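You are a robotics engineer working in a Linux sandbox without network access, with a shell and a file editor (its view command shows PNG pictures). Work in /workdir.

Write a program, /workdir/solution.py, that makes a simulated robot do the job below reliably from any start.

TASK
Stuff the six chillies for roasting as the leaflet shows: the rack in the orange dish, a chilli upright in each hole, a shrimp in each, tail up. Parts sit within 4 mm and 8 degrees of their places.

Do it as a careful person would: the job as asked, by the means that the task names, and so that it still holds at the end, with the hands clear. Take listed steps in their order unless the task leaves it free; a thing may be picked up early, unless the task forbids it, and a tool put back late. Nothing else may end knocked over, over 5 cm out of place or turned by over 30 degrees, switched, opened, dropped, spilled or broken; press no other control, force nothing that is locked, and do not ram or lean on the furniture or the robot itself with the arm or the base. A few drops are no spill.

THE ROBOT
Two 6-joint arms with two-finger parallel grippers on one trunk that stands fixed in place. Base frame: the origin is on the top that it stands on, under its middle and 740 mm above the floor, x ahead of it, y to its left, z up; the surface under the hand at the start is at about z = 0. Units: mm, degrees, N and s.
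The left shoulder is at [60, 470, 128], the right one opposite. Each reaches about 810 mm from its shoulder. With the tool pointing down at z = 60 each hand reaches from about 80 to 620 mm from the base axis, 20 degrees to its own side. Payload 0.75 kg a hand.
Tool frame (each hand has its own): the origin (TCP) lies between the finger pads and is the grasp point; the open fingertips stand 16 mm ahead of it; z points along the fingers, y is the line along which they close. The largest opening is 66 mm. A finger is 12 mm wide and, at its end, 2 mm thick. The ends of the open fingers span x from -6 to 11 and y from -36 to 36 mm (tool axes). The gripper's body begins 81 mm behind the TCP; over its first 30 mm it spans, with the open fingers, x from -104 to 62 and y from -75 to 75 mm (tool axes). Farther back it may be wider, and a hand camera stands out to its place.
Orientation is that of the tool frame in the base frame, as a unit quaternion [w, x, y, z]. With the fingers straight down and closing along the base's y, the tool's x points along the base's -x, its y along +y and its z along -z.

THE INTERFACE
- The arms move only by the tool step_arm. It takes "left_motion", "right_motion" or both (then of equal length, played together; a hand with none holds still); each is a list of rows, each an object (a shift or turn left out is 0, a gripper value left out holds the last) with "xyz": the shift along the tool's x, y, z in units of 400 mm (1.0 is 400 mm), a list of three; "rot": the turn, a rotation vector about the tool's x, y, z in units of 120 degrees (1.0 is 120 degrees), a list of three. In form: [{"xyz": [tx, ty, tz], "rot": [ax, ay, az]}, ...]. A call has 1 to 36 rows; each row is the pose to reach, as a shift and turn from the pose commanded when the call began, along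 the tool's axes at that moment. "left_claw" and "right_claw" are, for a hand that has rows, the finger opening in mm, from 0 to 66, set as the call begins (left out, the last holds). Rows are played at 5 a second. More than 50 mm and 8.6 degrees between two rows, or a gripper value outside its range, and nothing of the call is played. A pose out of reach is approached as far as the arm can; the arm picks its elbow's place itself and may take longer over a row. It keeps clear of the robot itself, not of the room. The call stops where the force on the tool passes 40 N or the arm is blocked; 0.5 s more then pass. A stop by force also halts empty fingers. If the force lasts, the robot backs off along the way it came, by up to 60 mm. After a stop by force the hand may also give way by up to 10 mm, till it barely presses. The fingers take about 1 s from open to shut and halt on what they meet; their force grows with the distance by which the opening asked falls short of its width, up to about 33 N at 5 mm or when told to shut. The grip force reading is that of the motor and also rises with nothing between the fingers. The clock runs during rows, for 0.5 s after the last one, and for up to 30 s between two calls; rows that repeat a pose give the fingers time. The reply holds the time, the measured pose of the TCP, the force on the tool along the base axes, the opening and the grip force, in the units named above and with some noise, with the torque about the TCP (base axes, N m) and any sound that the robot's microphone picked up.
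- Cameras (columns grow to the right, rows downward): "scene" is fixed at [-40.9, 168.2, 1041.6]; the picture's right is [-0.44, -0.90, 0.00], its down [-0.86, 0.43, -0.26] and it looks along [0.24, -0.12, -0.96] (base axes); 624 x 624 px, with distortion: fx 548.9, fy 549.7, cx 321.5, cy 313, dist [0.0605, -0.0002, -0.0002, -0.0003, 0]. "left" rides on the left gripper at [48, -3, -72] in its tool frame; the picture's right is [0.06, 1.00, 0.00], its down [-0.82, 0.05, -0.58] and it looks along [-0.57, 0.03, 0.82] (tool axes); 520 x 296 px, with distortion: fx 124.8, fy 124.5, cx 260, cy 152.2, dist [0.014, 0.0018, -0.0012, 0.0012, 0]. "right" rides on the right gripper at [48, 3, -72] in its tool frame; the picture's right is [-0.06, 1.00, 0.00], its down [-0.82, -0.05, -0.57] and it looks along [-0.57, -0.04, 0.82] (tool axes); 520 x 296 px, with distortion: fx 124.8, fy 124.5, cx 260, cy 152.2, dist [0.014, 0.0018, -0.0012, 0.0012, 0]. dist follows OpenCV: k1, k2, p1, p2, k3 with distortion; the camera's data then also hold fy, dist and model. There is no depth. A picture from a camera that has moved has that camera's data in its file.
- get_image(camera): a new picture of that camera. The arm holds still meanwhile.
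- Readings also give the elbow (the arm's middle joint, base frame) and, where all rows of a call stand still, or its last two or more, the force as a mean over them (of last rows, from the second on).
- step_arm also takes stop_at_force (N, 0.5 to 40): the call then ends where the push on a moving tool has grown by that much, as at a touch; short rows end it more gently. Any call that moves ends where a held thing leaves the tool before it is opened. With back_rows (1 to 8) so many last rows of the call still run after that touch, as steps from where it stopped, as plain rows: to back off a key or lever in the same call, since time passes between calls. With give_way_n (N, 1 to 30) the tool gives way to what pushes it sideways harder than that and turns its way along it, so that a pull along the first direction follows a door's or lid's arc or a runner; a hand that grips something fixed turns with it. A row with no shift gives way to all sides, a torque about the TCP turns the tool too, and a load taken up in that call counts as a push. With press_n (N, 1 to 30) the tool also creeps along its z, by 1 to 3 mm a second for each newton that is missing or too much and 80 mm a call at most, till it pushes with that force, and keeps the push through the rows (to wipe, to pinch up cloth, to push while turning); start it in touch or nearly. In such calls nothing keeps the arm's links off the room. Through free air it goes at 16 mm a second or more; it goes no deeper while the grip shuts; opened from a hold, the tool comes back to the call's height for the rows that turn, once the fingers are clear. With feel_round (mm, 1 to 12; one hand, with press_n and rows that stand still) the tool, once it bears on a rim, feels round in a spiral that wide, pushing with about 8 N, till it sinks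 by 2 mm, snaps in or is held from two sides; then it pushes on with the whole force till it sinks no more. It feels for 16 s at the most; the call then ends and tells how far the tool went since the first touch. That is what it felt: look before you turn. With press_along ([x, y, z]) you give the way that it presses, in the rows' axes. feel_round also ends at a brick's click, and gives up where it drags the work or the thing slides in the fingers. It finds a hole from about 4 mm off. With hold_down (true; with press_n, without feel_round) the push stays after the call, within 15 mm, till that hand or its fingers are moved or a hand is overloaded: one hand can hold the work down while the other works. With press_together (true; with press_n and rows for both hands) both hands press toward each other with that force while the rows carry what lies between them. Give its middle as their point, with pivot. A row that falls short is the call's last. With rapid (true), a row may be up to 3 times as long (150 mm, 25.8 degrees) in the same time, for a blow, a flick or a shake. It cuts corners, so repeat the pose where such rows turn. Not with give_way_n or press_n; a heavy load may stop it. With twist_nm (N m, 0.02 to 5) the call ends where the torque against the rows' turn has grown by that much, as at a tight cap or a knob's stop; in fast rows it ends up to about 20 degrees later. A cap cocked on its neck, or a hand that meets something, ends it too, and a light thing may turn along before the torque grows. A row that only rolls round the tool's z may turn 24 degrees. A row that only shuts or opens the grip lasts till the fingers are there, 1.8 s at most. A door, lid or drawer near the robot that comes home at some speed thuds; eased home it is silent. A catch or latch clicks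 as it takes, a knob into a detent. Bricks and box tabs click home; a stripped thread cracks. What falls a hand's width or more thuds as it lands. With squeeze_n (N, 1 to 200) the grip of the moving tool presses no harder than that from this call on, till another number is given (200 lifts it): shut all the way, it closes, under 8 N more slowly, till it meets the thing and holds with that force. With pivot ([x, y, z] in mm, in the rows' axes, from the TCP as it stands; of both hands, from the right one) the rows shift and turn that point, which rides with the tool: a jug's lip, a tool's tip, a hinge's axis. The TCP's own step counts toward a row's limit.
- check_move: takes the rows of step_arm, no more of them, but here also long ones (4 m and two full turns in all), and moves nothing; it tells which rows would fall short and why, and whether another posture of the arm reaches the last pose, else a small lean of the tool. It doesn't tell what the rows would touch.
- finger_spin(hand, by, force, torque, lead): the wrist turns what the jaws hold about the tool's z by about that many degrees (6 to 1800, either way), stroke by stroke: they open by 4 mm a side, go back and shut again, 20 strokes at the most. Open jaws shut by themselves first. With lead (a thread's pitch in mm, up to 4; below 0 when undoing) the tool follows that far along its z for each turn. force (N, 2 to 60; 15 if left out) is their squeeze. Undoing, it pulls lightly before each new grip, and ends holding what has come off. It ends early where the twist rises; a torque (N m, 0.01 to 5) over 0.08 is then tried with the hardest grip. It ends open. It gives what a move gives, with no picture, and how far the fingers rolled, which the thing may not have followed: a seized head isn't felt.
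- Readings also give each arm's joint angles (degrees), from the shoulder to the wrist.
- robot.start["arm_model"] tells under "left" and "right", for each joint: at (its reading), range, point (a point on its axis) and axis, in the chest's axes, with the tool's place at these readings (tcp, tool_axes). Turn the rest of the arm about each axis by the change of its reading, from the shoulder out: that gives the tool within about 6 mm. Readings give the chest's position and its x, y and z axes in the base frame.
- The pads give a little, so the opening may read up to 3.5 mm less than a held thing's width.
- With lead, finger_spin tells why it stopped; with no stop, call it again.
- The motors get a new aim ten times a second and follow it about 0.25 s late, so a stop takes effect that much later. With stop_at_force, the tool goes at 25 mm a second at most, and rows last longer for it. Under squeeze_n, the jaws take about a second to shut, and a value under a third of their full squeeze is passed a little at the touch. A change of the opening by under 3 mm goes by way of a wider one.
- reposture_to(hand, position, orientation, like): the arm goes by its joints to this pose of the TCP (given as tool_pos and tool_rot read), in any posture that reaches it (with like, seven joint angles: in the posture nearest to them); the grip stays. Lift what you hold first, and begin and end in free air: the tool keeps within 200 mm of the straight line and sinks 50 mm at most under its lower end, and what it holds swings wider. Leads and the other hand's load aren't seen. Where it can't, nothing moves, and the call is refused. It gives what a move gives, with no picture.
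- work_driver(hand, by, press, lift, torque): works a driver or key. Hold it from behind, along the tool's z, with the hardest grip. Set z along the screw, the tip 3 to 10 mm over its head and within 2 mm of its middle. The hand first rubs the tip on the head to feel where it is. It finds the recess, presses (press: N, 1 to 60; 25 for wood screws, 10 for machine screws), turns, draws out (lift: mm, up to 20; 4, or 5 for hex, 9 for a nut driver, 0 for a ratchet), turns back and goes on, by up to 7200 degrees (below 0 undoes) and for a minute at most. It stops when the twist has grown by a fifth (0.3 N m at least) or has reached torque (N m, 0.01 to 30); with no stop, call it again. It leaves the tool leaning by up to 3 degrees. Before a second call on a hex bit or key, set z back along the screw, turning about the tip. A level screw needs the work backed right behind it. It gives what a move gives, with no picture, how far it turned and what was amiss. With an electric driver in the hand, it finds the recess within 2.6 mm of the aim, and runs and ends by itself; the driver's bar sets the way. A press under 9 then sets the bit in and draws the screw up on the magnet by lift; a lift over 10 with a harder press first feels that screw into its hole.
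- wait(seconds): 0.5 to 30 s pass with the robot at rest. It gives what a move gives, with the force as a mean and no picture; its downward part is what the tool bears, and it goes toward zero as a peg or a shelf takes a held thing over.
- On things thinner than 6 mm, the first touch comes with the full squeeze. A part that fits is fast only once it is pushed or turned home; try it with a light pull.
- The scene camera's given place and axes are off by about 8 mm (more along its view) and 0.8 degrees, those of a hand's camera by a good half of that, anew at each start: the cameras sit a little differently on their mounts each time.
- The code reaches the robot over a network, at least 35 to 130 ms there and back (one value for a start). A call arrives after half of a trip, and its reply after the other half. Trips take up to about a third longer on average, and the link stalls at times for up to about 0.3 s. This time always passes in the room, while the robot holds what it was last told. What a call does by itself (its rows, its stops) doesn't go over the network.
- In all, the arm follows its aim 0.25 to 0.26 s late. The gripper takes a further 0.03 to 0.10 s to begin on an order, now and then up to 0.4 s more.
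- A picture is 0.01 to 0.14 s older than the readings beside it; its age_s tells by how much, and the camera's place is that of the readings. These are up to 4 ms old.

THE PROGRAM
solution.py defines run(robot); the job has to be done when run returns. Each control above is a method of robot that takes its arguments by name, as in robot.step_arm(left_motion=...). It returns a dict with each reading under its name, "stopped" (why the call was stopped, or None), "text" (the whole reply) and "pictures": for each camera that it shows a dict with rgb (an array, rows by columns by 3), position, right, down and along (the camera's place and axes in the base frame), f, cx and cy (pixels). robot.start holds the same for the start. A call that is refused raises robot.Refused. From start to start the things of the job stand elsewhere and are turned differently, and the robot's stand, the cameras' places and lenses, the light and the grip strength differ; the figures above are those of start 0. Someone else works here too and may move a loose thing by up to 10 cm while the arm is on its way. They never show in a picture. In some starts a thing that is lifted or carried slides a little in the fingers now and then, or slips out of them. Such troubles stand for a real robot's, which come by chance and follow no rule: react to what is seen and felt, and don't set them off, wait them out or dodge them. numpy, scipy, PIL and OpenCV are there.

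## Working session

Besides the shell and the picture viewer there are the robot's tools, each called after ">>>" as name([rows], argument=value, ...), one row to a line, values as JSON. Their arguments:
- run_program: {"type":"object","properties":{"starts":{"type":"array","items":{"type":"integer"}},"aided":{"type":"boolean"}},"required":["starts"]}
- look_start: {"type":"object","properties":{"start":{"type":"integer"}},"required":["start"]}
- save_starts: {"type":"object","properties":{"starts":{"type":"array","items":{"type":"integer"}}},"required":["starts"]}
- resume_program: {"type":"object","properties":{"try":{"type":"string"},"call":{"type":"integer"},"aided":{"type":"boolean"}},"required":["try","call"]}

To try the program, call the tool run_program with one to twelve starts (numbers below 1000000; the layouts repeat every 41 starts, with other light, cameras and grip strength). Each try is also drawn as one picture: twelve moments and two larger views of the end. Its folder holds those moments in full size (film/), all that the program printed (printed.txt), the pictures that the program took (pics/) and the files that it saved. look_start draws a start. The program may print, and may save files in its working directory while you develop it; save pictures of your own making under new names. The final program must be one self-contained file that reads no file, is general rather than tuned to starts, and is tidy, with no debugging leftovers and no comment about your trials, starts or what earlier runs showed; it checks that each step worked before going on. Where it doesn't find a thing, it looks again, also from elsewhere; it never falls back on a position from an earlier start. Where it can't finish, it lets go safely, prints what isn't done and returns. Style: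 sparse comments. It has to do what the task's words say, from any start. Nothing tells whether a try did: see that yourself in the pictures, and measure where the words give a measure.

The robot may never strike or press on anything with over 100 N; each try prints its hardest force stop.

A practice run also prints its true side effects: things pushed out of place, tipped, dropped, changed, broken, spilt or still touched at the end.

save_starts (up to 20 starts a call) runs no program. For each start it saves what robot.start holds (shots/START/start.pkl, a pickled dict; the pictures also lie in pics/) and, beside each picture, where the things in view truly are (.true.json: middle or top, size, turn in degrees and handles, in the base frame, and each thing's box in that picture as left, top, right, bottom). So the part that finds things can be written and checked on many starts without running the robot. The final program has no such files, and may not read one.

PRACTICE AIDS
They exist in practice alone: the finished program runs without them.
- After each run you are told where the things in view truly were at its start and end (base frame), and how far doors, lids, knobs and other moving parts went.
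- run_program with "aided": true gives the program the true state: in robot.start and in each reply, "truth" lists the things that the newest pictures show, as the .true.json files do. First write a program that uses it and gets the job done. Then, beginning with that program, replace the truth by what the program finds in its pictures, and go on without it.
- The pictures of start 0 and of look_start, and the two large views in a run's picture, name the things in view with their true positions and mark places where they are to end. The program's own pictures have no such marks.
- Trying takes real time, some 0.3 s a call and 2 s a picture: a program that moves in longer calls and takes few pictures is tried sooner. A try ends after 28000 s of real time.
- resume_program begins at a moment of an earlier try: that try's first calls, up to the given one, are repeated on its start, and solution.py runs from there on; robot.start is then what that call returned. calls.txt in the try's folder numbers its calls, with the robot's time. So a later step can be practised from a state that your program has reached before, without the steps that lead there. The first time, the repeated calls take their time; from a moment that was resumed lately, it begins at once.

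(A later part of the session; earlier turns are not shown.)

```bash
cd /workdir; sed -n 420,700p src/job.py
```

```text
    def release(self, arm, hole, spin=0.0):
        self.place(self.let_go(arm, "rack"), hole, spin)
        self.world.loosen("rack", 0.6, 0.3)
        self.withdraw(arm)

    def lose(self, arm):
        """What slips out over an empty hole may have gone into it."""
        part, T = arm.held, arm.held.T
        super().lose(arm)
        for hole in range(6) if isinstance(part.kind, Food) else []:
            if self.is_open(part.kind, hole):
                local = inv(self.berth(part.kind, hole)) @ T
                if np.linalg.norm(local[:2, 3]) < 18:
                    self.place(part, hole, bearing(local[:3, 0]))
                    self.parts.append(part)

    def regrip(self, part, ways):
        plan = self.plan_regrip(part, ways)
        self.unchecked.update({part.hole} - {None})
        self.close_on(plan.arm, part, plan.grip, part.kind.top, self.see_rack)
        return plan.arm, plan.how

    def straighten(self, hole):
        part, T = self.standing(CHILLI, hole), self.berth(CHILLI, hole)
        arm, _ = self.regrip(part, [(0, None, [raised(T, 4)])])
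        grip, tip = inv(part.local), part.local[:3, 3]
        self.reach(arm, raised(part.T, 4) @ grip)
        self.reach(arm, raised(T, 4) @ grip, 3, 0.8, tip)
        self.reach(arm, raised(T, 0.3) @ grip, 2, 0.8, tip, free=False)
        self.release(arm, hole)

    def sight_mouth(self, arm, hole):
        """Where a chilli's mouth lies against its hole, as seen from the hand that holds its shrimp."""
        part, view = self.standing(CHILLI, hole), self.look(arm)
        T, hides = self.seat(hole) @ about([0, 0, WAIST], [0, -2.5, 0]), self.room(arm, [part]).hides
        for search in (True, False):
            found = fit(CHILLI, T, T @ pose(None, [0, 0, WAIST]), [3, 3, 0.01, 0.4, 0.4, 0.1], [(view, hides)], search)
            T = found.T
        part.put(T)
        self.rest_chilli(part)
        return apply(inv(self.seat(hole)) @ part.T, [0, 0, LENGTH])[:2]

    def tip_chilli(self, arm, hole):
        """Push a chilli's mouth inward with its shrimp's back, in small steps: a push past CAP would slide the rack."""
        local, aim, way = arm.held.local, None, None
        for pushes in range(7):
            self.reach(arm, raised(self.nest(hole), 4) @ pose(None, [1, 0, 0]) @ inv(local), 3, 1.0, local[:3, 3])
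            miss = TIPPED - self.sight_mouth(arm, hole)
            if pushes == 6 or miss[0] > -0.5 and abs(miss[1]) < 1.8:
                return
            aim = TIPPED + [1.2, 0] if aim is None else aim + way * np.clip(0.8 * way @ miss, -1, 1.5)
            way = unit(miss - [1, 0])
            self.reach(arm, self.tipping(hole, aim + 5.5 * way) @ inv(local), 2, 0.5, apply(local, [0, 0, 33]), free=False)

    def nestle(self, hole):
        """Turn a shrimp's tail outward, tip its chilli inward, and stand the shrimp on its head."""
        part = self.standing(SHRIMP, hole)
        arm, (poses, spin) = self.regrip(part, list(self.turns(part)))
        grip, head = inv(part.local), part.local[:3, 3]
        self.reach(arm, poses[0] @ grip, 6, 1.5, head)
        path = [arm.solve(T @ grip, 1.0) for T in poses[1:]]
        if any(q is None for q in path):
            raise Setback(f"the {arm.side} arm doesn't reach")
        self.check(arm, arm.follow(path))
        if not spin:
            self.tip_chilli(arm, hole)
        T = self.nest(hole, spin) if spin else self.perch(hole)
        self.reach(arm, raised(T, 3) @ grip, 3, 0.6, head)
        self.reach(arm, raised(T, 0.6) @ grip, 2, free=False)
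        self.release(arm, hole, spin)

    def lift_out(self, part, hole):
        T = self.berth(SHRIMP, hole)
        arm, _ = self.regrip(part, [(0, None, [raised(T, HOVER), T])])
        self.reach(arm, raised(arm.T, HOVER))

    # Checking

    def measure_standing(self, part, views):
        level, spread = (WAIST, [3, 3, 0.01, 1, 1, 1.2]) if part.kind is CHILLI else (20, [3.5, 4, 6, 1.5, 1.5, 2])
        chilli, pivot = self.standing(CHILLI, part.hole), pose(None, [0, 0, level])
        room = self.room(views[0].arm, [part, chilli])

        def hides(eye, pts):
            return room.hides(eye, pts) | (part is not chilli and walled_in(*(apply(inv(chilli.T), p) for p in (eye, pts))))

        guesses, fits = [(part.T, 1), (part.T, 2.5)], []
        if part.kind is SHRIMP:
            upright = raised(self.berth(SHRIMP, part.hole, self.spin(part)), 1.5)
            guesses += [(upright @ pose(rot(11 * heading(way))), 1.3) for way in range(0, 360, 45)]
            guesses += [(upright @ pose(rot([0, 0, spin]) @ rot([0, 7, 0])), 2) for spin in range(30, 360, 30)]
        for T, wide in guesses:
            for search, scale in ((True, wide), (False, 1.5), (False, 1.5)):
                found = fit(part.kind, T, T @ pivot, scale * np.array(spread), [(view, hides) for view in views], search)
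                T = found.T
            fits.append(found)
            if max(found.quality for found in fits) > (0.78 if len(fits) < 10 else 0.7):
                break
        return max(fits, key=lambda found: found.quality)

    def update_standing(self, part, views):
        """Take a standing part's pose from these pictures if they bear it out; gives by what margin they do."""
        found = self.measure_standing(part, views)
        if found.quality > part.kind.standing_bar:
            part.put(found.T)
            if part.kind is CHILLI:
                self.rest_chilli(part)
        return found.quality - part.kind.standing_bar

    def rest_chilli(self, part):
        """A seated chilli rocks about its waist; its mouth tells how far."""
        seat = self.seat(part.hole)
        mouth = apply(inv(seat) @ part.T, [0, 0, LENGTH])
        if mouth[2] < LENGTH + 2:
            part.put(seat @ about([0, 0, WAIST], np.degrees(np.cross(UP, mouth) / (LENGTH - WAIST))))

    def spin(self, part):
        return bearing((inv(self.berth(SHRIMP, part.hole)) @ part.T)[:3, 0])

    def inspect(self, hole):
        """Measure what stands in a hole, from two sides or more."""
        busy = [arm for arm in self.arms if arm not in self.parked]
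        arm, views = busy[0] if busy else self.nearer_arm(self.world.spot("rack")[:3, 3]), []
        self.confirm(arm, "rack")
        target = apply(self.world.spot("rack"), HOLES[hole] + [0, 0, 30])
        away, parts = bearing(target - arm.chain.shoulder), [self.standing(food, hole) for food in (CHILLI, SHRIMP)]
        parts, margins = [part for part in parts if part is not None], []
        for turn, slant in ((-50, 40), (50, 40), (0, 10), (-90, 25), (90, 25)):
            view = self.glance(arm, target, 140, away + turn + 180, away + turn, slant, 13)
            if view is not None and "rack" in view.shown:
                views.append(view)
                if len(views) > 2 or len(views) == 2 and angle(*(view.C[:3, 3] - target for view in views)) > 25:
                    margins = [self.update_standing(part, views) for part in parts]
                    if min(margins, default=1) > (0.11 if len(views) == 2 else 0):
                        break
        if parts and not margins:
            self.doubted.add("rack")
            raise Setback("the rack isn't seen")
        self.unchecked.discard(hole)
        if parts and margins[-1] <= 0:
            self.parts.remove(parts[-1])
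            raise Setback(f"the {parts[-1].kind.name} doesn't stand in its place")

    def recall(self, food):
        """A part that lies nowhere may stand in the rack after all."""
        for hole in range(6):
            if self.count(food) < 6 and self.is_open(food, hole):
                self.parts.append(Part(food, pose, pose()))
                self.place(self.parts[-1], hole)
                with suppress(Setback):
                    self.inspect(hole)

    def posture(self, part, drift=pose()):
        """A standing part's turn (sideways, outward, round the upright) and the shift of its middle, against its place."""
        local = inv(part.kind.seat(part.hole)) @ drift @ part.local
        return rotvec(local[:3, :3]), part.kind.centre(local) - part.kind.middle

    def is_crooked(self, part, slack=0.0):
        (sideways, outward, spin), shift = self.posture(part)
        if part.kind is CHILLI:
            return shift[2] > 1.5
        off = max(np.linalg.norm(shift), np.linalg.norm(self.posture(part, self.drift)[1]) - 0.4)
        return np.linalg.norm([sideways, max(outward, -CAP), spin]) > 7.3 + slack or off > 3.2 + slack

    # The order of the work

    def fill(self, food, hole):
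        """Get a part to stand in a hole, a shrimp with its tail outward."""
        for _ in range(16):
            part = self.standing(food, hole)
            stray = next((part for part in self.parts if part.kind is SHRIMP and part.hole is not None and part not in self.kept), None)
            if self.holder() is not None:
                self.deliver(self.holder(), hole)
            elif self.unchecked:
                self.inspect(min(self.unchecked))
            elif food is SHRIMP and self.standing(CHILLI, hole) is None:
                return
            elif part is None:
                self.lift_out(stray, hole) if food is SHRIMP and stray else self.fetch(food, hole)
            elif food is CHILLI and self.is_crooked(part) and self.standing(SHRIMP, hole) is None:
                self.straighten(hole)
            elif food is SHRIMP and abs(self.spin(part)) > 12:
                self.nestle(hole)
            else:
                return self.kept.add(part)
        raise Setback(f"the {food.name} doesn't get into its place")

    def set_right(self, hole, slack):
        """Stand a crooked shrimp anew, after a fresh look."""
        for turn in range(5):
            self.fill(SHRIMP, hole)
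            part = self.standing(SHRIMP, hole)
            if part is None or turn == 4 or not self.is_crooked(part, slack):
                return
            self.nestle(hole) if turn else self.unchecked.add(hole)

    def audit(self):
        self.unchecked.update(range(6))
        while self.unchecked:
            self.inspect(min(self.unchecked))

    def faults(self, slack):
        for food, hole in product((CHILLI, SHRIMP), range(6)):
            part = self.standing(food, hole)
            if part is None or self.is_crooked(part, slack):
                yield f"the {food.name} of hole {hole + 1} is " + ("missing" if part is None else "crooked")

    def recover(self):
        for arm in self.arms:
            with suppress(Setback, self.robot.Refused):
                if arm.held is not None and arm.held.kind is TAB:
                    self.drop_tab(arm)
                if clearance(arm, self.room(arm, [arm.held]), arm.q, self.balls(arm)) < 12 or arm.held is None and arm.T[2, 3] < 100:
                    self.withdraw(arm, 0 if arm.held else 35)

    def set_down(self, arm):
        """Be rid of a held part: on its board if that can be done, else just over what lies under it."""
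        part = arm.held
        if isinstance(part.kind, Food):
            with suppress(Setback):
                return self.lay_down(arm, next((hole for hole in range(6) if self.standing(CHILLI, hole)), 0) if part.kind is SHRIMP else 0)
        if arm.held is part:
            room, balls = self.room(arm, [part]), self.balls(arm)
            drop = next(mm for mm in range(0, 900, 2) if room.gaps(placed(raised(arm.T, -mm), balls)).min() < 2)
            with suppress(Setback):
                self.reach(arm, raised(arm.T, -drop), 5, free=False)
            if arm.held is part:
                self.lose(arm)
            self.withdraw(arm)

    def persist(self, step, *details, tries=5):
        for _ in range(tries):
            try:
                step(*details)
                return True
            except (Setback, self.robot.Refused) as why:
                print(f"Setback: {why}.")
                self.recover()
        if self.holder() is not None:
            with suppress(Setback, self.robot.Refused):
                self.set_down(self.holder())
        return False

    def order(self, food):
        """The far row first; in each row, first the hole farthest from where the parts lie."""
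        holes, board = apply(self.world.spot("rack"), HOLES), self.world.spot(food.board)[:3, 3]
        return sorted(range(6), key=lambda hole: (hole // 3, -np.linalg.norm(holes[hole] - board)))

    def work(self):
        """Do the job; returns what isn't done."""
        if not self.persist(self.survey, tries=2):
            return ["the things weren't all found, so nothing was begun"]
        for food in (CHILLI, SHRIMP):
            self.persist(self.search, food)
        if not self.persist(self.seat_rack, 2.5):
            return ["the rack isn't in the dish, and no chilli or shrimp is in place"]
        for food in (CHILLI, SHRIMP):
            for hole in self.order(food):
                self.persist(self.fill, food, hole)
            self.persist(self.seat_rack, 2.5 if food is CHILLI else 1.4, tries=2)
        for turn in range(6):
            slack = 0.12 * turn
            for hole in self.order(SHRIMP):
                self.persist(self.fill, CHILLI, hole, tries=2)
                self.persist(self.set_right, hole, slack, tries=3)
            centred = self.persist(self.seat_rack, 2.4 + 2 * slack, tries=2)
            checked = self.persist(self.audit, tries=3)
            left = list(self.faults(slack + 0.12)) + ["the rack isn't seen to be centred"] * (not centred) + ["the holes aren't all checked"] * (not checked)
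            if not left:
                break
        return left


def run(robot):
    job = Job(robot)
    left = job.work()
    for arm in job.arms:
        job.persist(job.park, arm, tries=2)
    print("Not done: " + "; ".join(left) + "." if left else "All six chillies are stuffed.")
```

```bash
cd /workdir; cat src/food.py src/shapes.py
```

```text
# ------------------------------------------------------------------- parts

FLOOR = 4.0


@dataclass(eq=False)
class Hold:
    """A way to grip: where on the part, and how far in from the fingertips."""
    frame: np.ndarray
    depth: float
    opening: float
    width: tuple
    release: float
    squeeze: float
    drops: tuple
    leans: tuple
    aside: float = 0.0
    cost: float = 0.0


class Rack:
    name, colour, tone, mass = "rack", None, "glow", 0.35
    top = Hold(pose(None, [0, 0, DECK]), 12, 48, (22, 36), 42, 200, (0,), range(-30, 31, 5))
    balls = np.array([[x, y, z, 4] for x in np.linspace(-90, 90, 7) for y in (-55, 0, 55) for z in (4, 38)], float)

    @staticmethod
    def outline(eye):
        return EDGES["rack"], np.zeros(len(EDGES["rack"]), bool)


class Tab:
    """An end of the rack, by which it can be slid with the chillies in it."""
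    name, mass, balls = "rack", 0.0, np.array([[0.0, 0, 60, 1]])
    top = Hold(pose(None, [0, 0, 58]), 5, 54, (34, 46), 52, 15, (0,), range(-30, 31, 10))


class Handle:
    """The nearer of the dish's two handles: all that shows well of it once the rack is in."""
    colour, tone = "orange", "redness"

    @staticmethod
    def outline(eye):
        return HANDLE * [np.sign(eye[0]), np.sign(eye[0]), 1], np.ones(len(HANDLE), bool)


class Food:
    mass = 0.02

    def __init__(self):
        self.balls, self.outline, self.board = self.shape.balls, self.shape.outline, self.name + " board"

    def seat(self, hole):
        """Its place in the rack's frame, with its x pointing outward."""
        x, y, _ = HOLES[hole]
        return flat_pose(x, y, 90 * np.sign(y), self.level)

    def lying(self, x, y, yaw, rest, ground):
        turn, height = self.rests[rest]
        R = rot([0, 0, yaw]) @ rot(turn)
        return pose(R, [x, y, ground + height] - R @ self.middle)

    def centre(self, T):
        return apply(T, self.middle)

    def guesses(self, view, ground, cell=2.0):
        """Where such things seem to lie, as (score, x, y, yaw, rest), best first."""
        found, (x, y) = [], stencil_grid(56, cell)
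        low, high = view.C[:2, 3] - 300, view.C[:2, 3] + 300
        for rest in range(len(self.rests)):
            T = self.lying(0, 0, 0, rest, 0)
            centres = apply(T, self.shape.centres)
            out = np.hypot(x[..., None] - centres[:, 0], y[..., None] - centres[:, 1]) - self.shape.radii
            stencils = self.stencils(out.min(axis=2) < 0, np.abs(out.min(axis=2) - 6) < 4, out.argmin(axis=2))
            edges = self.outline(apply(inv(T), 400 * UP))[0] @ T[:3, :3].T + [T[:3, 3], [0, 0, 0]]
            hits = view.scan(stencils, edges, ground + self.rests[rest][1], cell, range(0, 360, 10), low, high, 30)
            found += [(*hit, rest) for hit in hits if hit[0] > 0.3]
        return sorted(found, reverse=True)[:12]


class Chilli(Food):
    """Its frame has the tip for its origin and z toward the mouth."""
    name, shape, colour, tone, bar, standing_bar = "chilli", Pod(), "yellow", "glow", 0.62, 0.55
    middle, rests, level, turns = (0, 0, 44), [([0, 81, 0], 14.3)], 0.0, (0, 180)
    sides = (Hold(pose(None, [0, 0, 60]), 7, 52, (27, 38), 43, 15, (3,), range(20, 46, 5)),
             Hold(pose(None, [0, 0, 68]), 3, 18, (1, 10), 14, 15, (3,), (45, 50, 55), aside=13, cost=40))
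    top = Hold(pose(None, [0, 0, 62]), 5, 46, (27, 38), 43, 12, (1.5,), range(-30, 31, 10))

    @staticmethod
    def stencils(inside, outside, ring):
        return {"yellow": balanced(inside, outside)}


class Shrimp(Food):
    """Its frame has the head's end for its origin, z along the straight part and x toward the tail."""
    name, shape, colour, tone, bar, standing_bar = "shrimp", Curl(), None, "flush", 0.7, 0.63
    middle, rests, level, turns = (18, 0, 32), [([-92, 0, 0], 8.3), ([92, 0, 0], 8.3)], 33.5, (0,)
    sides = (Hold(pose(rot([0, 6, 0]), [0, 0, 37]), 3, 36, (10, 21), 28, 12, (9, 12, 15, 18, 21), range(25, 46, 5)),)
    top = Hold(pose(None, [5, 0, 50]), 6, 32, (9, 21), 30, 15, (2,), range(-30, 31, 10))

    @staticmethod
    def stencils(inside, outside, ring):
        body, tail = inside & (ring <= 25), inside & (ring > 25)
        return {"flesh": balanced(body, outside, 0.65), "red": balanced(tail, body, 0.35)}


RACK, TAB, CHILLI, SHRIMP = Rack(), Tab(), Chilli(), Shrimp()


class Part:
    """Its pose is kept against what carries it: a board, the rack, a hand or the top itself."""

    def __init__(self, kind, carrier, T):
        self.kind, self.hole, self.hold = kind, None, None
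        self.put(T, carrier)

    def put(self, T, carrier=None):
        self.carrier = carrier or self.carrier
        self.local = inv(self.carrier()) @ T

    @property
    def T(self):
        return self.carrier() @ self.local

    @property
    def centre(self):
        return self.kind.centre(self.T)


# ------------------------------------------------------------------ shapes

LENGTH, MOUTH, BORE = 72.0, 16.0, 13.7


class Shape:
    """Rings strung along a line in the x-z plane; `radii` lie in that plane and `widths` across it."""

    def __init__(self, x, z, radii, widths):
        self.centres, self.radii = np.c_[x, 0 * x, z], radii
        self.stretch = np.c_[np.ones(len(x)), widths / radii, np.ones(len(x))]
        step = np.gradient(self.centres, axis=0)
        self.along, self.slope = unit(step), np.gradient(np.maximum(radii, widths)) / np.linalg.norm(step, axis=1)
        self.balls = np.c_[self.centres, np.maximum(radii, widths)][1:-1:3]

    def flanks(self, eye):
        """Where lines of sight graze the body: points with outward normals, and their rings."""
        d = (eye - self.centres) / self.stretch
        ahead = (d * self.along).sum(1)
        across = d - ahead[:, None] * self.along + 1e-9
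        c = (self.radii + self.slope * ahead) / np.linalg.norm(across, axis=1)
        u, s = unit(across), np.sqrt(np.maximum(1 - c * c, 0))
        out = []
        for side in (1, -1):
            radial = c[:, None] * u + side * s[:, None] * np.cross(self.along, u)
            normal = unit((radial - self.slope[:, None] * self.along) / self.stretch)
            out.append(np.stack([self.centres + self.radii[:, None] * radial * self.stretch, normal], 1)[s > 0.3])
        return np.vstack(out), np.tile(np.flatnonzero(s > 0.3), 2)

    def ring(self, k, n, radius=None):
        a = 2 * np.pi * (np.arange(n) + 0.5) / n
        radial = np.cos(a)[:, None] * np.cross([0, 1, 0], self.along[k]) + np.sin(a)[:, None] * [0, 1, 0]
        return np.stack([self.centres[k] + (radius or self.radii[k]) * radial * self.stretch[k], unit(radial / self.stretch[k])], 1)

    def end(self, k, n, eye):
        """The part of an end's rim that lies on the outline."""
        ring, out = self.ring(k, n), self.along[k] * (1 if k else -1)
        sight = unit(eye - ring[:, 0])
        side, facing = ((ring[:, 1] - self.slope[k] * self.along[k]) * sight).sum(1), sight @ out
        normal = unit(np.abs(facing)[:, None] * ring[:, 1] + np.abs(side)[:, None] * out + 1e-9)
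        return np.stack([ring[:, 0], normal], 1)[side * facing < 0]

    @staticmethod
    def edges(surface, eye):
        return np.stack([surface[:, 0], unit(np.cross(eye - surface[:, 0], surface[:, 1]))], 1)


class Pod(Shape):
    def __init__(self):
        z = np.linspace(1, LENGTH, 22)
        radii = np.interp(z, (0, 3.5, 10, 20, 30, 45, 60, LENGTH), (1.1, 3.1, 6.4, 9.3, 12.2, 14.9, 16.9, MOUTH))
        super().__init__(0 * z, z, radii, radii)
        self.balls = np.vstack([self.balls[:-1], np.c_[self.ring(-1, 8, MOUTH - 3)[:, 0] - [0, 0, 4], np.full(8, 4.5)]])

    def outline(self, eye):
        """Edges as points and directions, and which of them border the mouth's bright rim."""
        edges = self.edges(np.vstack([self.flanks(eye)[0], self.end(0, 8, eye), self.end(-1, 28, eye)]), eye)
        is_open = unit(eye - self.centres[-1])[2] > 0.25
        if is_open:
            edges = np.vstack([edges[edges[:, 0, 2] < LENGTH - 1], circle(self.centres[-1], BORE, 30) * [[1], [-1]]])
        return edges, (edges[:, 0, 2] > LENGTH - 1) & is_open


def walled_in(eye, pts):
    """Which points in a chilli's frame don't show through its mouth."""
    depth = LENGTH - pts[:, 2:]
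    passing = pts + (eye - pts) * depth / (eye[2] - pts[:, 2:])
    return (depth[:, 0] > 0) & (np.hypot(passing[:, 0], passing[:, 1]) > BORE - 2.5)


class Curl(Shape):
    root, tip = 26, 1.1

    def __init__(self, straight=36.0, bend=24.3):
        s = np.linspace(0.9, 93.1, 33)
        a = np.clip((s - straight) / bend, 0, np.pi / 2)
        rest = s - straight - a * bend
        x, z = bend * (1 - np.cos(a)) + rest * np.sin(a), straight + bend * np.sin(a) + rest * np.cos(a)
        knots, s, body = (0, 5, 14, 25, 37, 50, 62, 73, 82, 94), np.linspace(0, 94, 33), (6, 7.9, 8.6, 8.6, 8.2, 7, 5.7)
        super().__init__(x, z, np.interp(s, knots, [*body, 3.9, 3.2, 2]), np.interp(s, knots, [*body, 4.2, 5.3, 6]))

    def outline(self, eye):
        """Edges as points and directions, and which of them border the red tail."""
        (flanks, rings), head = self.flanks(eye), self.end(0, 8, eye)
        sight, ahead = unit(eye - self.centres[self.root]), self.along[-1]
        edges, red = self.edges(np.vstack([flanks, head]), eye), np.r_[rings > self.root, np.zeros(len(head), bool)]
        if abs(sight @ ahead) < 0.85:
            across = unit(np.cross(sight, ahead))
            band = self.ring(self.root, 16)
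            band = band[band[:, 1] @ unit(sight - (sight @ ahead) * ahead) > 0.5]
            band = np.stack([band[:, 0] - 1.2 * ahead, np.cross(ahead, band[:, 1])], 1)
            fan = np.array([[self.centres[-1] + self.tip * ahead + [0, y, 0], [0, np.sign(across[1]), 0] if abs(across[1]) > 0.4 else across] for y in np.linspace(-4, 4, 6)])
            edges, red = np.vstack([edges, band, fan]), np.r_[red, np.ones(len(band) + len(fan), bool)]
        seen = ~shaded(eye, edges[:, 0], np.c_[self.centres, self.radii - 1.5][:self.root - 2], both_ways=True)
        return edges[seen], red[seen]


Fit = namedtuple("Fit", "T count quality")


def fit(kind, guess, pivot, spread, sights, search=True, filled=True):
    """Lay a thing's outline on pictures, turning and shifting it about the frame `pivot` within `spread`.

    `sights` pairs each view with a test for hidden points; `filled` also counts the colour inside the outline."""
    colour = kind.colour if filled else None
    spread, local, z = np.asarray(spread, float), inv(pivot) @ guess, np.zeros(6)

    def traces(z):
        T = pivot @ twist(z * spread) @ local
        for view, hidden in sights:
            edges, rim = kind.outline(apply(inv(T), view.C[:3, 3]))
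            pts, px, normal = view.trace(edges, inv(view.C) @ T)
            ok = view.clear(px, 2) & (pts[:, 2] > 0.4 * np.linalg.norm(pts, axis=1)) & ~hidden(view.C[:3, 3], apply(T, edges[:, 0]))
            if ok.any():
                yield view, edges[ok], rim[ok], pts[ok], px[ok], normal[ok]

    def filling(view, rim, pts, px, normal):
        if colour is None:
            return 0.0
        inward = normal * view.focal[0] / pts[:, 2:]
        contrast = sum(np.sign(mm) * sample(view.likeness[colour], px + mm * inward) for mm in (-5, -2, 2, 5))
        return 0.5 * contrast[..., ~rim].sum(-1) * len(rim) / max(np.sum(~rim), 20)

    def score(Z):
        turns = Rotation.from_rotvec(Z[:, :3] * spread[:3], degrees=True).as_matrix().transpose(0, 2, 1)
        total = np.zeros(len(Z))
        for view, edges, rim, pts, _, normal in seen:
            px = view.pixels(apply(pivot, apply(local, edges[:, 0]) @ turns + (Z[:, 3:] * spread[3:])[:, None]))
            strength = view.edge_strength(px, normal)
            if kind.tone == "flush" and rim.any():
                inner, outer = (sample(view.flush, px[:, rim] + way * normal[rim]) for way in (1.5, -1.5))
                strength[:, rim] = np.clip((inner - outer) / 0.25, 0, 1.5)
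            total += strength.sum(1) + filling(view, rim, pts, px, normal)
        return total / 2

    if search:
        seen = list(traces(z))
        z = best_of_draws(score, 1.3 * np.eye(6), rounds=5, draws=200)
    for reach in (3, 3, 2, 2, 1.5):
        H, g, count, merit = np.eye(6), -z, 0, 0.0
        centre = apply(pivot, z[3:] * spread[3:])
        for view, _, rim, pts, px, normal in traces(z):
            offset, contrast = np.where(rim, find_edges(getattr(view, kind.tone), px, normal, reach), find_edges(view.soft, px, normal, reach))
            moves = np.c_[turn_columns(view.C, pivot[:3, :3].T, centre), shift_columns(view.C) @ pivot[:3, :3]]
            slopes = view.slopes(pts, normal)
            J = -slopes @ moves * spread
            weight = (contrast > 0.07) / (1 + (4 * offset / reach) ** 2)
            H, g, count = H + J.T @ (J * weight[:, None]), g + J.T @ (weight * offset), count + len(px)
            met = np.sum((contrast > 0.07) & (np.abs(offset) < np.maximum(0.9, 0.6 * np.linalg.norm(slopes[:, 3:], axis=1))))
            share = 0 if colour is None else min(np.sum(~rim) / 20, 1)
            merit += (1 - share / 2) * met + 0.7 * filling(view, rim, pts, px, normal)
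        z = z + np.linalg.solve(H, g)
    return Fit(pivot @ twist(z * spread) @ local, count, merit / max(count, 1))
```

```bash
cd /workdir; cat src/vision.py src/bench.py
```

```text
# ---------------------------------------------------------------- pictures

def sample(image, px):
    flat = np.asarray(px, np.float32).reshape(-1, 2)
    grid = np.zeros((len(flat) // 512 + 1, 512, 2), np.float32)
    grid.reshape(-1, 2)[:len(flat)] = flat
    out = cv2.remap(image, grid, None, cv2.INTER_LINEAR, borderMode=cv2.BORDER_REPLICATE)
    return out.reshape((-1,) + image.shape[2:])[:len(flat)].reshape(np.shape(px)[:-1] + image.shape[2:])


def ramp(value, low, high):
    return np.clip((value - low) / (high - low), 0, 1)


def disc(size):
    return cv2.getStructuringElement(cv2.MORPH_ELLIPSE, (size, size))


def structure(image):
    scale = 8 * (60 + image.mean(axis=2, keepdims=True))
    gx, gy = cv2.Sobel(image, -1, 1, 0) / scale, cv2.Sobel(image, -1, 0, 1) / scale
    return np.dstack([(gx * gx).sum(2), 2 * (gx * gy).sum(2), (gy * gy).sum(2)])


def find_edges(image, px, normal, reach):
    """Offset along each normal of the clearest edge nearby, and its contrast. In a grey image, only rises count."""
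    s = np.arange(-reach - 1.5, reach + 1.51, 0.5)
    side = normal[:, ::-1] * [1, -1]
    line = px[:, None] + s[None, :, None] * normal[:, None]
    profile = sum(sample(image, line + k * side[:, None]) for k in (-1, 0, 1)) / 3
    step = profile[:, 4:] - profile[:, :-4]
    if image.ndim == 2:
        g = np.maximum(step, 0)
    else:
        g = np.linalg.norm(step, axis=2) / (60 + profile.mean(axis=(1, 2)))[:, None]
    s = s[3:-3]
    before, here, after = g[:, :-2], g[:, 1:-1], g[:, 2:]
    score = np.sqrt(here) * ((here >= before) & (here > after)) * np.exp(-0.5 * (s / reach) ** 2)
    rows, k = np.arange(len(px)), score.argmax(axis=1)
    a, b, c = before[rows, k], here[rows, k], after[rows, k]
    offset = s[k] + 0.25 * np.clip((c - a) / np.maximum(2 * b - a - c, 1e-6), -1, 1)
    return offset, b * (score[rows, k] > 0)


def best_of_draws(score, cov, rounds=6, draws=300):
    """Cross-entropy search for the highest score, round zero."""
    rng = np.random.default_rng(0)
    values, vectors = np.linalg.eigh(cov)
    root = vectors * np.sqrt(np.maximum(values, 0))
    mean, spread = np.zeros(len(cov)), np.eye(len(cov))
    for k in range(rounds):
        Z = mean + rng.standard_normal((draws * (1 if k else 3), len(cov))) @ np.linalg.cholesky(spread).T
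        Z[0] = mean
        elite = Z[np.argsort(0.15 * (Z * Z).sum(1) - score(Z @ root.T))[:draws // 12]]
        mean, spread = elite.mean(0), 1.2 * np.cov(elite.T) + 0.002 * np.eye(len(cov))
    return root @ elite[0]


def untwisted(pts, twists):
    """Camera-frame points as they are seen after each of these camera motions."""
    return (pts[None] - twists[:, None, 3:]) @ Rotation.from_rotvec(twists[:, :3], degrees=True).as_matrix()


class View:
    """A picture from a hand's camera, whose pose is C."""

    def __init__(self, arm, pic):
        self.arm, self.opening = arm, arm.opening
        self.rgb = np.asarray(pic["rgb"], np.float32)
        self.soft = cv2.GaussianBlur(self.rgb, (0, 0), 0.6)
        self.size = np.array(self.rgb.shape[1::-1])
        self.focal = np.array([pic["f"], pic.get("fy", pic["f"])], float)
        self.centre = np.array([pic["cx"], pic["cy"]], float)
        self.dist = np.asarray(pic.get("dist", np.zeros(5)), float)
        axes = Rotation.from_matrix(np.array([pic["right"], pic["down"], pic["along"]], float).T).as_matrix()
        self.q = arm.chain.nearest(pose(axes, pic["position"]) @ inv(MOUNTS[arm.side]), arm.q)
        self.C = arm.camera(self.q, arm.error)[0]
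        self.mask_fingers()

    def from_hand(self):
        """The same picture, with the tool's frame for the world's."""
        view = copy(self)
        view.C = self.arm.mount
        return view

    def project(self, pts):
        z = np.maximum(pts[..., 2], 0.3 * np.hypot(pts[..., 0], pts[..., 1]) + 1e-6)
        x, y = pts[..., 0] / z, pts[..., 1] / z
        k1, k2, p1, p2, k3 = self.dist
        r2 = x * x + y * y
        k = 1 + r2 * (k1 + r2 * (k2 + r2 * k3))
        u = x * k + 2 * p1 * x * y + p2 * (r2 + 2 * x * x)
        v = y * k + p1 * (r2 + 2 * y * y) + 2 * p2 * x * y
        return np.stack([u, v], -1) * self.focal + self.centre

    def pixels(self, pts):
        return self.project(apply(inv(self.C), pts))

    def clear(self, px, margin=3):
        inside = np.all((px >= margin) & (px <= self.size - 1 - margin), axis=-1)
        return inside & (sample(self.fingers, px) < 0.5)

    def mask_fingers(self):
        mask, to_camera = np.zeros(self.rgb.shape[:2], np.float32), inv(self.arm.mount)
        for s in (1, -1):
            corners = np.array([[-22.8, 6.1, -44], [-0.7, 0, 16], [9.5, 0, 16], [19.5, 22, -34]])
            back, b, a, d = self.project(apply(to_camera, (corners + [0, self.opening / 2, 0]) * [1, s, 1]))
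            outline = [b, a, d, d + [s * 400, 0], [d[0] + s * 400, 400], b + 3 * (back - b)]
            cv2.fillPoly(mask, [np.round(outline).astype(np.int32)], 1)
        mask[255:] = 1
        self.fingers = cv2.dilate(mask, np.ones((5, 5)))

    def trace(self, edges, to_camera):
        """Edge points in the camera's frame, their pixels, and the edges' normals in the picture."""
        pts = apply(to_camera, edges[:, 0])
        px = self.project(pts)
        along = unit(self.project(pts + 0.5 * edges[:, 1] @ to_camera[:3, :3].T) - px + 1e-9)
        return pts, px, along[:, ::-1] * [1, -1]

    def slopes(self, pts, normal):
        """Pixels along each normal per unit of the camera's motion."""
        n = normal * self.focal / pts[:, 2:]
        a = np.c_[n, -(n * pts[:, :2]).sum(1) / pts[:, 2]]
        return np.c_[np.radians(np.cross(a, pts)), -a]

    @cached_property
    def gradients(self):
        return structure(cv2.GaussianBlur(self.rgb, (0, 0), 1.2)) * (1 - self.fingers[..., None])

    def edge_strength(self, px, normal):
        terms = np.stack([normal[..., 0] ** 2, normal[..., 0] * normal[..., 1], normal[..., 1] ** 2], -1)
        strength = np.sqrt(np.maximum((sample(self.gradients, px) * terms).sum(-1), 0))
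        return np.minimum(strength / 0.07, 1) * np.all((px >= 0) & (px < self.size), axis=-1)

    @cached_property
    def colours(self):
        """Redness, yellowness and brightness, as logarithms, against those of the wooden top."""
        r, g, b = np.log(self.soft + 8).transpose(2, 0, 1)
        tones = np.dstack([r - g, g - b, g])
        some = tones[::3, ::3][self.fingers[::3, ::3] == 0]
        wood = some[(np.abs(some[:, 0] - 0.35) < 0.2) & (some[:, 1] > 0.42) & (some[:, 1] < 1.0) & (some[:, 2] > 4)]
        return tones - (np.median(wood, axis=0) if len(wood) > 100 else np.float32([0.34, 0.55, 4.9]))

    @cached_property
    def glow(self):
        return 0.04 * np.sqrt(self.soft[..., 0] + self.soft[..., 1])

    @cached_property
    def redness(self):
        return 0.3 * np.tanh((self.colours[..., 0] - 0.6 * self.colours[..., 1]) / 0.4)

    @cached_property
    def flush(self):
        return 1.3 * np.clip(self.colours[..., 0], -0.1, 0.32)

    @cached_property
    def likeness(self):
        red, yellow, light = self.colours.transpose(2, 0, 1)
        pale = ramp(-yellow, 0.14, 0.3) * ramp(-red, 0.07, 0.15) * ramp(light, -0.9, -0.6)
        skin = ramp(yellow, 0.15, 0.4) * ramp(-np.abs(red + 0.1), -0.42, -0.32) * (1 - self.fingers)
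        blotches = np.maximum(cv2.morphologyEx(light, cv2.MORPH_BLACKHAT, disc(15)), 2 * cv2.morphologyEx(light, cv2.MORPH_TOPHAT, disc(7)))
        skin = np.maximum(skin, ramp(blotches, 0.5, 0.8) * cv2.dilate(skin, disc(15)))
        return {"orange": ramp(red, 0.2, 0.45), "pale": pale, "white": pale * ramp(light, 0.1, 0.3),
                "green": ramp(-red, 0.25, 0.4) * ramp(yellow, 0.0, 0.3),
                "yellow": cv2.morphologyEx(skin, cv2.MORPH_CLOSE, disc(5)),
                "red": ramp(red, 0.08, 0.22),
                "flesh": ramp(-np.abs(red + 0.11), -0.15, -0.08) * ramp(-np.abs(yellow + 0.24), -0.19, -0.12),
                "brown": ramp(-yellow, 0.03, 0.13) * ramp(-light, 0.02, 0.16) * ramp(-np.abs(red - 0.05), -0.22, -0.12)}

    def scan(self, stencils, edges, z, cell, turns, low, high, apart):
        """Slide and turn colour stencils and an outline over a level plane. Gives (score, x, y, yaw), best first."""
        xs, ys = np.arange(low[0], high[0], cell), np.arange(low[1], high[1], cell)
        pts = apply(inv(self.C), np.dstack([*np.meshgrid(xs, ys), np.full((len(ys), len(xs)), z)]))
        px, distance = self.project(pts), np.linalg.norm(pts, axis=2)
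        seen = self.clear(px, 1) & (pts[..., 2] > 0.35 * distance) & (self.C[2, 3] - z > 0.45 * distance)
        if seen.sum() < 50:
            return []
        rows, columns = ndimage.find_objects(seen.astype(int))[0]
        xs, ys, px, seen = xs[columns], ys[rows], px[rows, columns], seen[rows, columns]
        xx, xy, yy = structure(sample(self.soft, px)).transpose(2, 0, 1)
        size = np.hypot(xx - yy, xy) + 1e-9
        weight = np.minimum(np.sqrt(size) / 0.06, 1) / size * seen
        lines = [cv2.GaussianBlur(part * weight, (0, 0), 0.8) for part in (xx - yy, xy)]
        colours = [sample(self.likeness[colour], px) * seen for colour in stencils]
        n = len(next(iter(stencils.values())))
        scores = []
        for yaw in turns:
            turn = cv2.getRotationMatrix2D((n // 2, n // 2), -yaw, 1)
            kernels = [cv2.warpAffine(stencil, turn, (n, n)) for stencil in stencils.values()] + [*np.zeros((2, n, n), np.float32)]
            turned = edges @ rot([0, 0, yaw]).T
            j, i = (np.round(turned[:, 0, :2] / cell).astype(int) + n // 2).T
            c, s = turned[:, 1, :2].T
            np.add.at(kernels[-2], (i, j), (s * s - c * c) / len(edges))
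            np.add.at(kernels[-1], (i, j), -2 * s * c / len(edges))
            parts = [cv2.filter2D(m, -1, k, borderType=cv2.BORDER_CONSTANT) for m, k in zip(colours + lines, kernels)]
            scores.append(np.sqrt(np.maximum(sum(parts[:-2]), 0) * np.maximum(sum(parts[-2:]), 0)))
        best, yaws = np.max(scores, axis=0), np.asarray(turns)[np.argmax(scores, axis=0)]
        peaks = np.argwhere((best == ndimage.maximum_filter(best, int(apart / cell))) & (best > 0.1))
        return sorted(((float(best[i, j]), xs[j], ys[i], float(yaws[i, j])) for i, j in peaks), reverse=True)


def stencil_grid(radius, cell):
    v = np.arange(-int(radius / cell), int(radius / cell) + 1) * cell
    return np.meshgrid(v, v)


def balanced(inside, outside, weight=1.0):
    return (weight * (inside / inside.sum() - outside / outside.sum())).astype(np.float32)


def segment(a, b, spacing=6.0):
    a, b = np.asarray(a, float), np.asarray(b, float)
    n = max(2, int(np.linalg.norm(b - a) / spacing))
    pts = a + (b - a) * ((np.arange(n) + 0.5) / n)[:, None]
    return np.stack([pts, np.tile(unit(b - a), (n, 1))], 1)


def circle(centre, radius, n=18):
    a = 2 * np.pi * (np.arange(n) + 0.5) / n
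    c, s = np.cos(a), np.sin(a)
    return np.stack([np.asarray(centre, float) + radius * np.c_[c, s, 0 * a], np.c_[-s, c, 0 * a]], 1)


def rectangle(half_x, half_y, z, corner, skip=0.0, spacing=6.0):
    """Anticlockwise, without the corners and without the middles of the short sides."""
    x, y = half_x - corner, half_y - corner
    half = np.vstack([segment([half_x, -y, z], [half_x, -skip, z], spacing), segment([half_x, skip, z], [half_x, y, z], spacing),
                      segment([x, half_y, z], [-x, half_y, z], spacing)])
    return np.vstack([half, half * [-1, -1, 1]])


def finger_edges(opening):
    tip, heel, back, outer = np.array([[9.5, 0, 16], [-0.7, 0, 16], [-22.8, 6.1, -44], [17.4, 17.8, -24]]) + [0, opening / 2, 0]
    one = np.vstack([segment(tip, heel, 1.7)[1:-1], segment(heel, back, 2.7)[1:-1], segment(outer, tip, 2.3)[1:-1]])
    return np.vstack([one, one * [[1, -1, 1], [-1, 1, -1]]])


# ------------------------------------------------------------------- bench

# Views for the left arm, mirrored for the right: target, distance, the tool's heading, and the way and angle of the slant.
TOUR = [((260, 290), 370, 180, 0, 0), ((230, 30), 320, 180, -90, 12), ((400, 20), 290, 180, 0, 20), ((280, 130), 330, -90, -90, 15),
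        ((280, 300), 290, 90, 0, 20), ((290, 40), 250, 135, -60, 30), ((270, 290), 270, -135, -90, 25), ((300, 0), 230, -120, -30, 25)]
FLATS = ("shrimp board", "dish", "rack", "chilli board")
OPEN, LEAFLET_BAR = 66, 0.55


class Setback(Exception):
    """A step went wrong; it may be tried again."""


class Bench:
    """What is known of the things on the top, and the ways to move among them and look at them."""

    def __init__(self, robot):
        self.robot = robot
        self.arms = [Arm(robot, "right"), Arm(robot, "left")]
        self.world = World(self.arms)
        self.parts, self.parked, self.doubted = [], set(), set()
        self.leaflet, self.leaflet_score = flat_pose(460, 0, -90), LEAFLET_BAR
        self.charted, self.seated, self.fallen, self.views = False, False, False, {}

    def carrier(self, name):
        return partial(self.world.spot, name) if name else pose

    def lying(self, food):
        return [part for part in self.parts if part.kind is food and part.hole is None and all(part is not arm.held for arm in self.arms)]

    def standing(self, food, hole):
        return next((part for part in self.parts if part.kind is food and part.hole == hole), None)

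    def count(self, food):
        return sum(part.kind is food for part in self.parts)

    def nearer_arm(self, point):
        return min(self.arms, key=lambda arm: np.linalg.norm(arm.chain.shoulder - point))

    def room(self, mover, skip=()):
        room = Room()
        room.posts += [(0, 0, radius, top) for radius, top in ((62, 50), (48, 130), (32, 1100))]
        room.box(self.leaflet @ pose(rot([-20, 0, 0])), [-350, -8, -50], [350, 200, 290])
        for arm in self.arms:
            room.posts += [(*arm.chain.shoulder[:2], radius, top) for radius, top in ((116, 84), (76, 190))]
            if arm is not mover and arm not in skip:
                room.add(arm_balls(arm, arm.q, np.vstack([HAND_BALLS, [[0, 0, -35, 55]]])))
        frames = [(name, self.world.spot(name)) for name in self.world.known if name not in skip]
        if self.seated and "dish" not in skip:
            frames.append(("dish", shifted(self.world.spot("rack"), -FLOOR * UP)))
        for part in self.parts:
            if part.kind is RACK and part not in skip:
                frames.append(("rack", part.T))
            elif part not in skip:
                room.add(placed(part.T, part.kind.balls))
        for name, T in frames:
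            for low, high in BOXES[name]:
                room.box(T, low, high)
        return room

    def free_space(self, arm, skip=()):
        """The room to keep clear of; while things are unaccounted for, it takes in all that may stand on the top."""
        room = self.room(arm, (arm.held, *skip))
        if not self.charted:
            room.box(pose(), [100, -600, 0], [520, 600, 110 if any(part.hole is not None for part in self.parts) else 80])
        return room

    @staticmethod
    def balls(arm):
        hand = hand_balls(arm.opening)
        return hand if arm.held is None else np.vstack([hand, placed(arm.held.local, arm.held.kind.balls)])

    # Moving

    def check(self, arm, went):
        part = arm.held
        if part is not None and not (part.hold.width[0] < arm.opening < part.hold.width[1] and arm.squeeze > 3):
            self.lose(arm)
            raise Setback(f"the {part.kind.name} left the fingers")
        if not went:
            raise Setback(f"the {arm.side} arm was stopped: {arm.reply['stopped']}")

    def lose(self, arm):
        part, arm.held, arm.load = arm.held, None, 0.0
        self.parts.remove(part)
        self.fallen = part.kind is RACK
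        arm.grip(part.hold.release)

    def travel(self, arm, q):
        route = None if q is None else find_route(arm, self.free_space(arm), q, self.balls(arm))
        if route is None:
            raise Setback(f"the {arm.side} arm has no clear way")
        self.parked.discard(arm)
        self.check(arm, arm.follow(route, rest=2))

    def reach(self, arm, T, step=12.0, within=None, point=(0, 0, 0), **options):
        path = arm.line(T, step)
        if path is None:
            raise Setback(f"the {arm.side} arm doesn't reach")
        self.check(arm, arm.follow(path, **options))
        if within:
            self.check(arm, arm.settle(T, within, point))
        return apply(arm.T, point) - apply(T, point)

    def park(self, arm):
        if arm not in self.parked:
            self.travel(arm, arm.solve(pose(tool_axes(180, 0), [300, arm.chain.shoulder[1], 220])))
            self.parked.add(arm)

    def other(self, arm):
        return self.arms[arm is self.arms[0]]

    def make_way(self, arm):
        if self.other(arm).held is None:
            self.park(self.other(arm))

    def open_wide(self, arm):
        if arm.held is None and arm.opening < OPEN - 3:
            arm.grip(OPEN, rows=2)

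    # Looking

    def look(self, arm):
        view = View(arm, self.robot.get_image(camera=arm.side)["pictures"][arm.side])
        if not self.charted and arm.opening > OPEN - 3:
            self.world.seat_camera(view)
        view.shown, missed = self.world.absorb(view, lambda name: self.room(arm, [name]))
        self.doubted = (self.doubted | missed) - view.shown
        self.views[arm] = view
        return view

    def prospect(self, arm, q, name):
        """How much of a flat thing's outline, lengthwise and across, a picture from q would show."""
        now, arm.q = arm.q, q
        room = self.room(arm, [name])
        edges = self.world.in_sight(self.views[arm], name, arm.camera(q, arm.error)[0], self.world.x, lambda name: room)
        arm.q = now
        lengthwise = np.sum(np.abs(edges[:, 1, 0]) > 0.7)
        return np.sqrt(lengthwise * (len(edges) - lengthwise))

    def peer(self, arm, name, options, tries=2):
        """Look for a partly hidden thing from the best of these postures, till it shows where it was thought."""
        room, balls = self.free_space(arm), self.balls(arm)
        options = [q for q in options if q is not None and strain(q) < 3 and clearance(arm, room, q, balls) > 25]
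        options.sort(key=lambda q: np.abs(q - arm.q).sum() / 25 - min(self.prospect(arm, q, name), 35))
        for q in options[:tries]:
            self.travel(arm, q)
            view = self.look(arm)
            if name in view.shown:
                return view
        return None

    def glance(self, arm, target, *wish):
        self.make_way(arm)
        self.open_wide(arm)
        q = gaze(arm, self.free_space(arm), self.balls(arm), np.asarray(target, float), *wish)
        if q is None:
            return None
        self.travel(arm, q)
        return self.look(arm)

    def tour(self, arm, shift=0.0):
        side = np.sign(arm.chain.shoulder[1])
        for (x, y), distance, head, toward, slant in TOUR:
            view = self.glance(arm, (x - shift / 2, side * (y + shift), 0), distance, side * head, side * toward, slant)
            if view is not None:
                yield view

    def admit(self, view, name):
        """Look for a flat thing in a picture. Of its two like ways round, it gets the one nearer to what it had."""
        world, before = self.world, self.world.x[SPOTS[name]][2]

        def guesses(lift):
            return [(x, y, before + wrap(yaw - before, 180)) for score, x, y, yaw in flat_guesses(view, name, lift)[:3] if score > 0.36]

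        places = guesses(world.stance[name][2, 3])
        if name == "rack" and self.fallen:
            # It may have come down on the dish's rim or on a board's edge.
            starts = [flat_pose(*place, lift) for lift in (0, 13, 26) for place in guesses(lift)]
            fits = [self.measure(RACK, T, raised(T, DECK), [8, 5, 3, 5, 5, 6], [view], [name]) for T in starts]
            fits = [found for found in fits if found.quality > 0.7 and found.count > 90]
            if not fits:
                return False
            place, world.stance[name] = split(max(fits, key=lambda found: found.quality).T)
            places = [place]
            if max(gap(world.stance[name], pose())) < 2.5:
                world.stance[name] = pose()
        found = world.admit(view, name, places, lambda name: self.room(view.arm, [name]))
        if found:
            self.doubted.discard(name)
        return found

    def survey(self):
        """Find the flat things, and from them how each arm differs from its readings."""
        world = self.world
        for arm in self.arms:
            before = world.x.copy(), world.P.copy(), set(world.known)
            for shift in (0, 50, -50):
                agreed = 0
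                for view in self.tour(arm, shift):
                    agreed += min(len(view.shown), 2)
                    for name in FLATS:
                        if name not in world.known and (world.known or name == FLATS[0] or shift):
                            self.admit(view, name)
                    if "rack" in world.known:
                        for score, *place in leaflet_guesses(view, world.x[SPOTS["rack"]][0] + 50):
                            if score > self.leaflet_score:
                                self.leaflet, self.leaflet_score = flat_pose(*place), score
                if agreed >= 7 and not self.doubted:
                    break
                world.keep(before[0].copy(), before[1].copy())
                world.known, self.doubted = set(before[2]), set()
            else:
                raise Setback(f"the {arm.side} hand's pictures don't agree with each other")
        self.doubted.clear()
        self.locate(*(name for name in FLATS if name not in world.known))
        if self.leaflet_score == LEAFLET_BAR:
            self.leaflet[0, 3] = 15 + max(apply(world.spot(name), EDGES[name][:, 0])[:, 0].max() for name in FLATS)
        self.charted = True

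    def locate(self, *names):
        """Find these flat things anew: first near where they were, then anywhere."""
        world, charted = self.world, self.charted
        missing = [name for name in FLATS if name in names]
        world.known -= set(missing)
        self.charted = False
        lookers = [self.other(arm) if arm.held.kind is RACK else arm for arm in self.arms if arm.held is not None]
        try:
            while missing:
                last = world.spot(missing[0])[:3, 3]
                arms = lookers or sorted(self.arms, key=lambda arm: arm is not self.nearer_arm(last))
                near = (self.glance(arms[0], last, 300, head) for head in (180, 130, -130) if last.any())
                for view in chain(filter(None, near), *(self.tour(arm, shift) for shift in (0, 60) for arm in arms)):
                    missing = [name for name in missing if not self.admit(view, name)]
                    if not missing:
                        return
                raise Setback("not found: " + ", ".join(missing))
        finally:
            self.charted = charted

    def confirm(self, arm, *names):
        """Make sure that these flat things stand where they were thought."""
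        unsure = [name for name in names if name in self.doubted or name not in self.world.known]
        if unsure and all(name in self.world.known for name in unsure):
            view = self.glance(arm, self.world.spot(unsure[0])[:3, 3], 240, 180)
            unsure = [name for name in unsure if view is None or name not in view.shown]
        if unsure:
            self.locate(*unsure)

    def ground(self, x, y):
        """What a thing at this spot lies on, and how high that is."""
        for name, height in (("rack", DECK), ("dish", FLOOR), ("chilli board", BOARD), ("shrimp board", BOARD)):
            T = self.world.spot(name)
            if name in self.world.known and np.all(np.abs(apply(inv(T), [x, y, 0])[:2]) < BOXES[name][0][1][:2]):
                return name, T[2, 3] + height
        return None, 0.0

    def measure(self, kind, guess, pivot, spread, views, skip):
        hides = self.room(views[0].arm, skip).hides
        return fit(kind, guess, pivot, spread, [(view, hides) for view in views])

    def measure_lying(self, food, T, view, skip, wide=1.0):
        return self.measure(food, T, pose(None, food.centre(T)), [1, 1, 5 * wide, 3.5 * wide, 3.5 * wide, 0.7], [view], skip)

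    def in_full_view(self, view, food, T, skip, within):
        eye, pts = view.C[:3, 3], apply(T, food.shape.centres)
        distance = np.linalg.norm(eye - food.centre(T))
        seen = view.clear(view.pixels(pts), 6) & ~self.room(view.arm, skip).hides(eye, pts)
        return seen.mean() > 0.8 and distance < within and eye[2] - food.centre(T)[2] > 0.6 * distance

    def review(self, view, food, wanted=None):
        """Bring the list of lying parts up to date with a picture."""
        for part in self.lying(food):
            if part is wanted or self.in_full_view(view, food, part.T, [part], 240):
                found = self.measure_lying(food, part.T, view, [part])
                if found.quality > food.bar and found.count > 20:
                    part.put(found.T)
                elif part is wanted or found.quality < food.bar - 0.15:
                    self.parts.remove(part)
        for level in (0.7 * BOARD, FLOOR + DECK):
            for _, x, y, yaw, rest in food.guesses(view, level) if self.count(food) < 6 else []:
                name, ground = self.ground(x, y)
                T = food.lying(x, y, yaw, rest, ground)
                if abs(ground - level) < 10 and self.count(food) < 6 and self.is_new(food, T) and self.in_full_view(view, food, T, [], 330):
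                    tries = [self.measure_lying(food, food.lying(x, y, yaw + turn, rest, ground), view, [], 1.6) for turn in food.turns]
                    found = max(tries, key=lambda found: found.quality)
                    if found.quality > food.bar and self.is_new(food, found.T):
                        self.parts.append(Part(food, self.carrier(name), found.T))

    def is_new(self, food, T):
        room = Room()
        for part in self.parts:
            room.add(placed(part.T, part.kind.balls))
        return np.median(room.gaps(placed(T, food.balls * [1, 1, 1, 0]))) > 2

    def search(self, food):
        """Look till all six are accounted for: on their board, round the dish, and then everywhere."""
        board, dish = self.world.spot(food.board), self.world.spot("rack" if self.seated else "dish")
        spots = [board[:3, 3] + [x, y, 0] for x, y in ((-70, 0), (-100, 70), (-100, -70), (10, 70), (10, -70), (50, 0))]
        spots += [(board[:3, 3] + dish[:3, 3]) / 2] + [apply(dish, [x, y, 0]) for x, y in ((0, 0), (0, 110), (0, -110), (140, 0), (-140, 0))]
        spots += sorted((np.array([x, y, 0.0]) for x in (150, 290, 430) for y in range(-560, 561, 160)),
                        key=lambda spot: np.linalg.norm(spot - board[:3, 3]))
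        for k, spot in enumerate(spots):
            if self.count(food) == 6:
                return
            view = self.glance(self.nearer_arm(spot + 0.3 * board[:3, 3]), spot, 210, 180 + 25 * ((k + 1) % 3 - 1))
            if view is not None:
                self.review(view, food)
```

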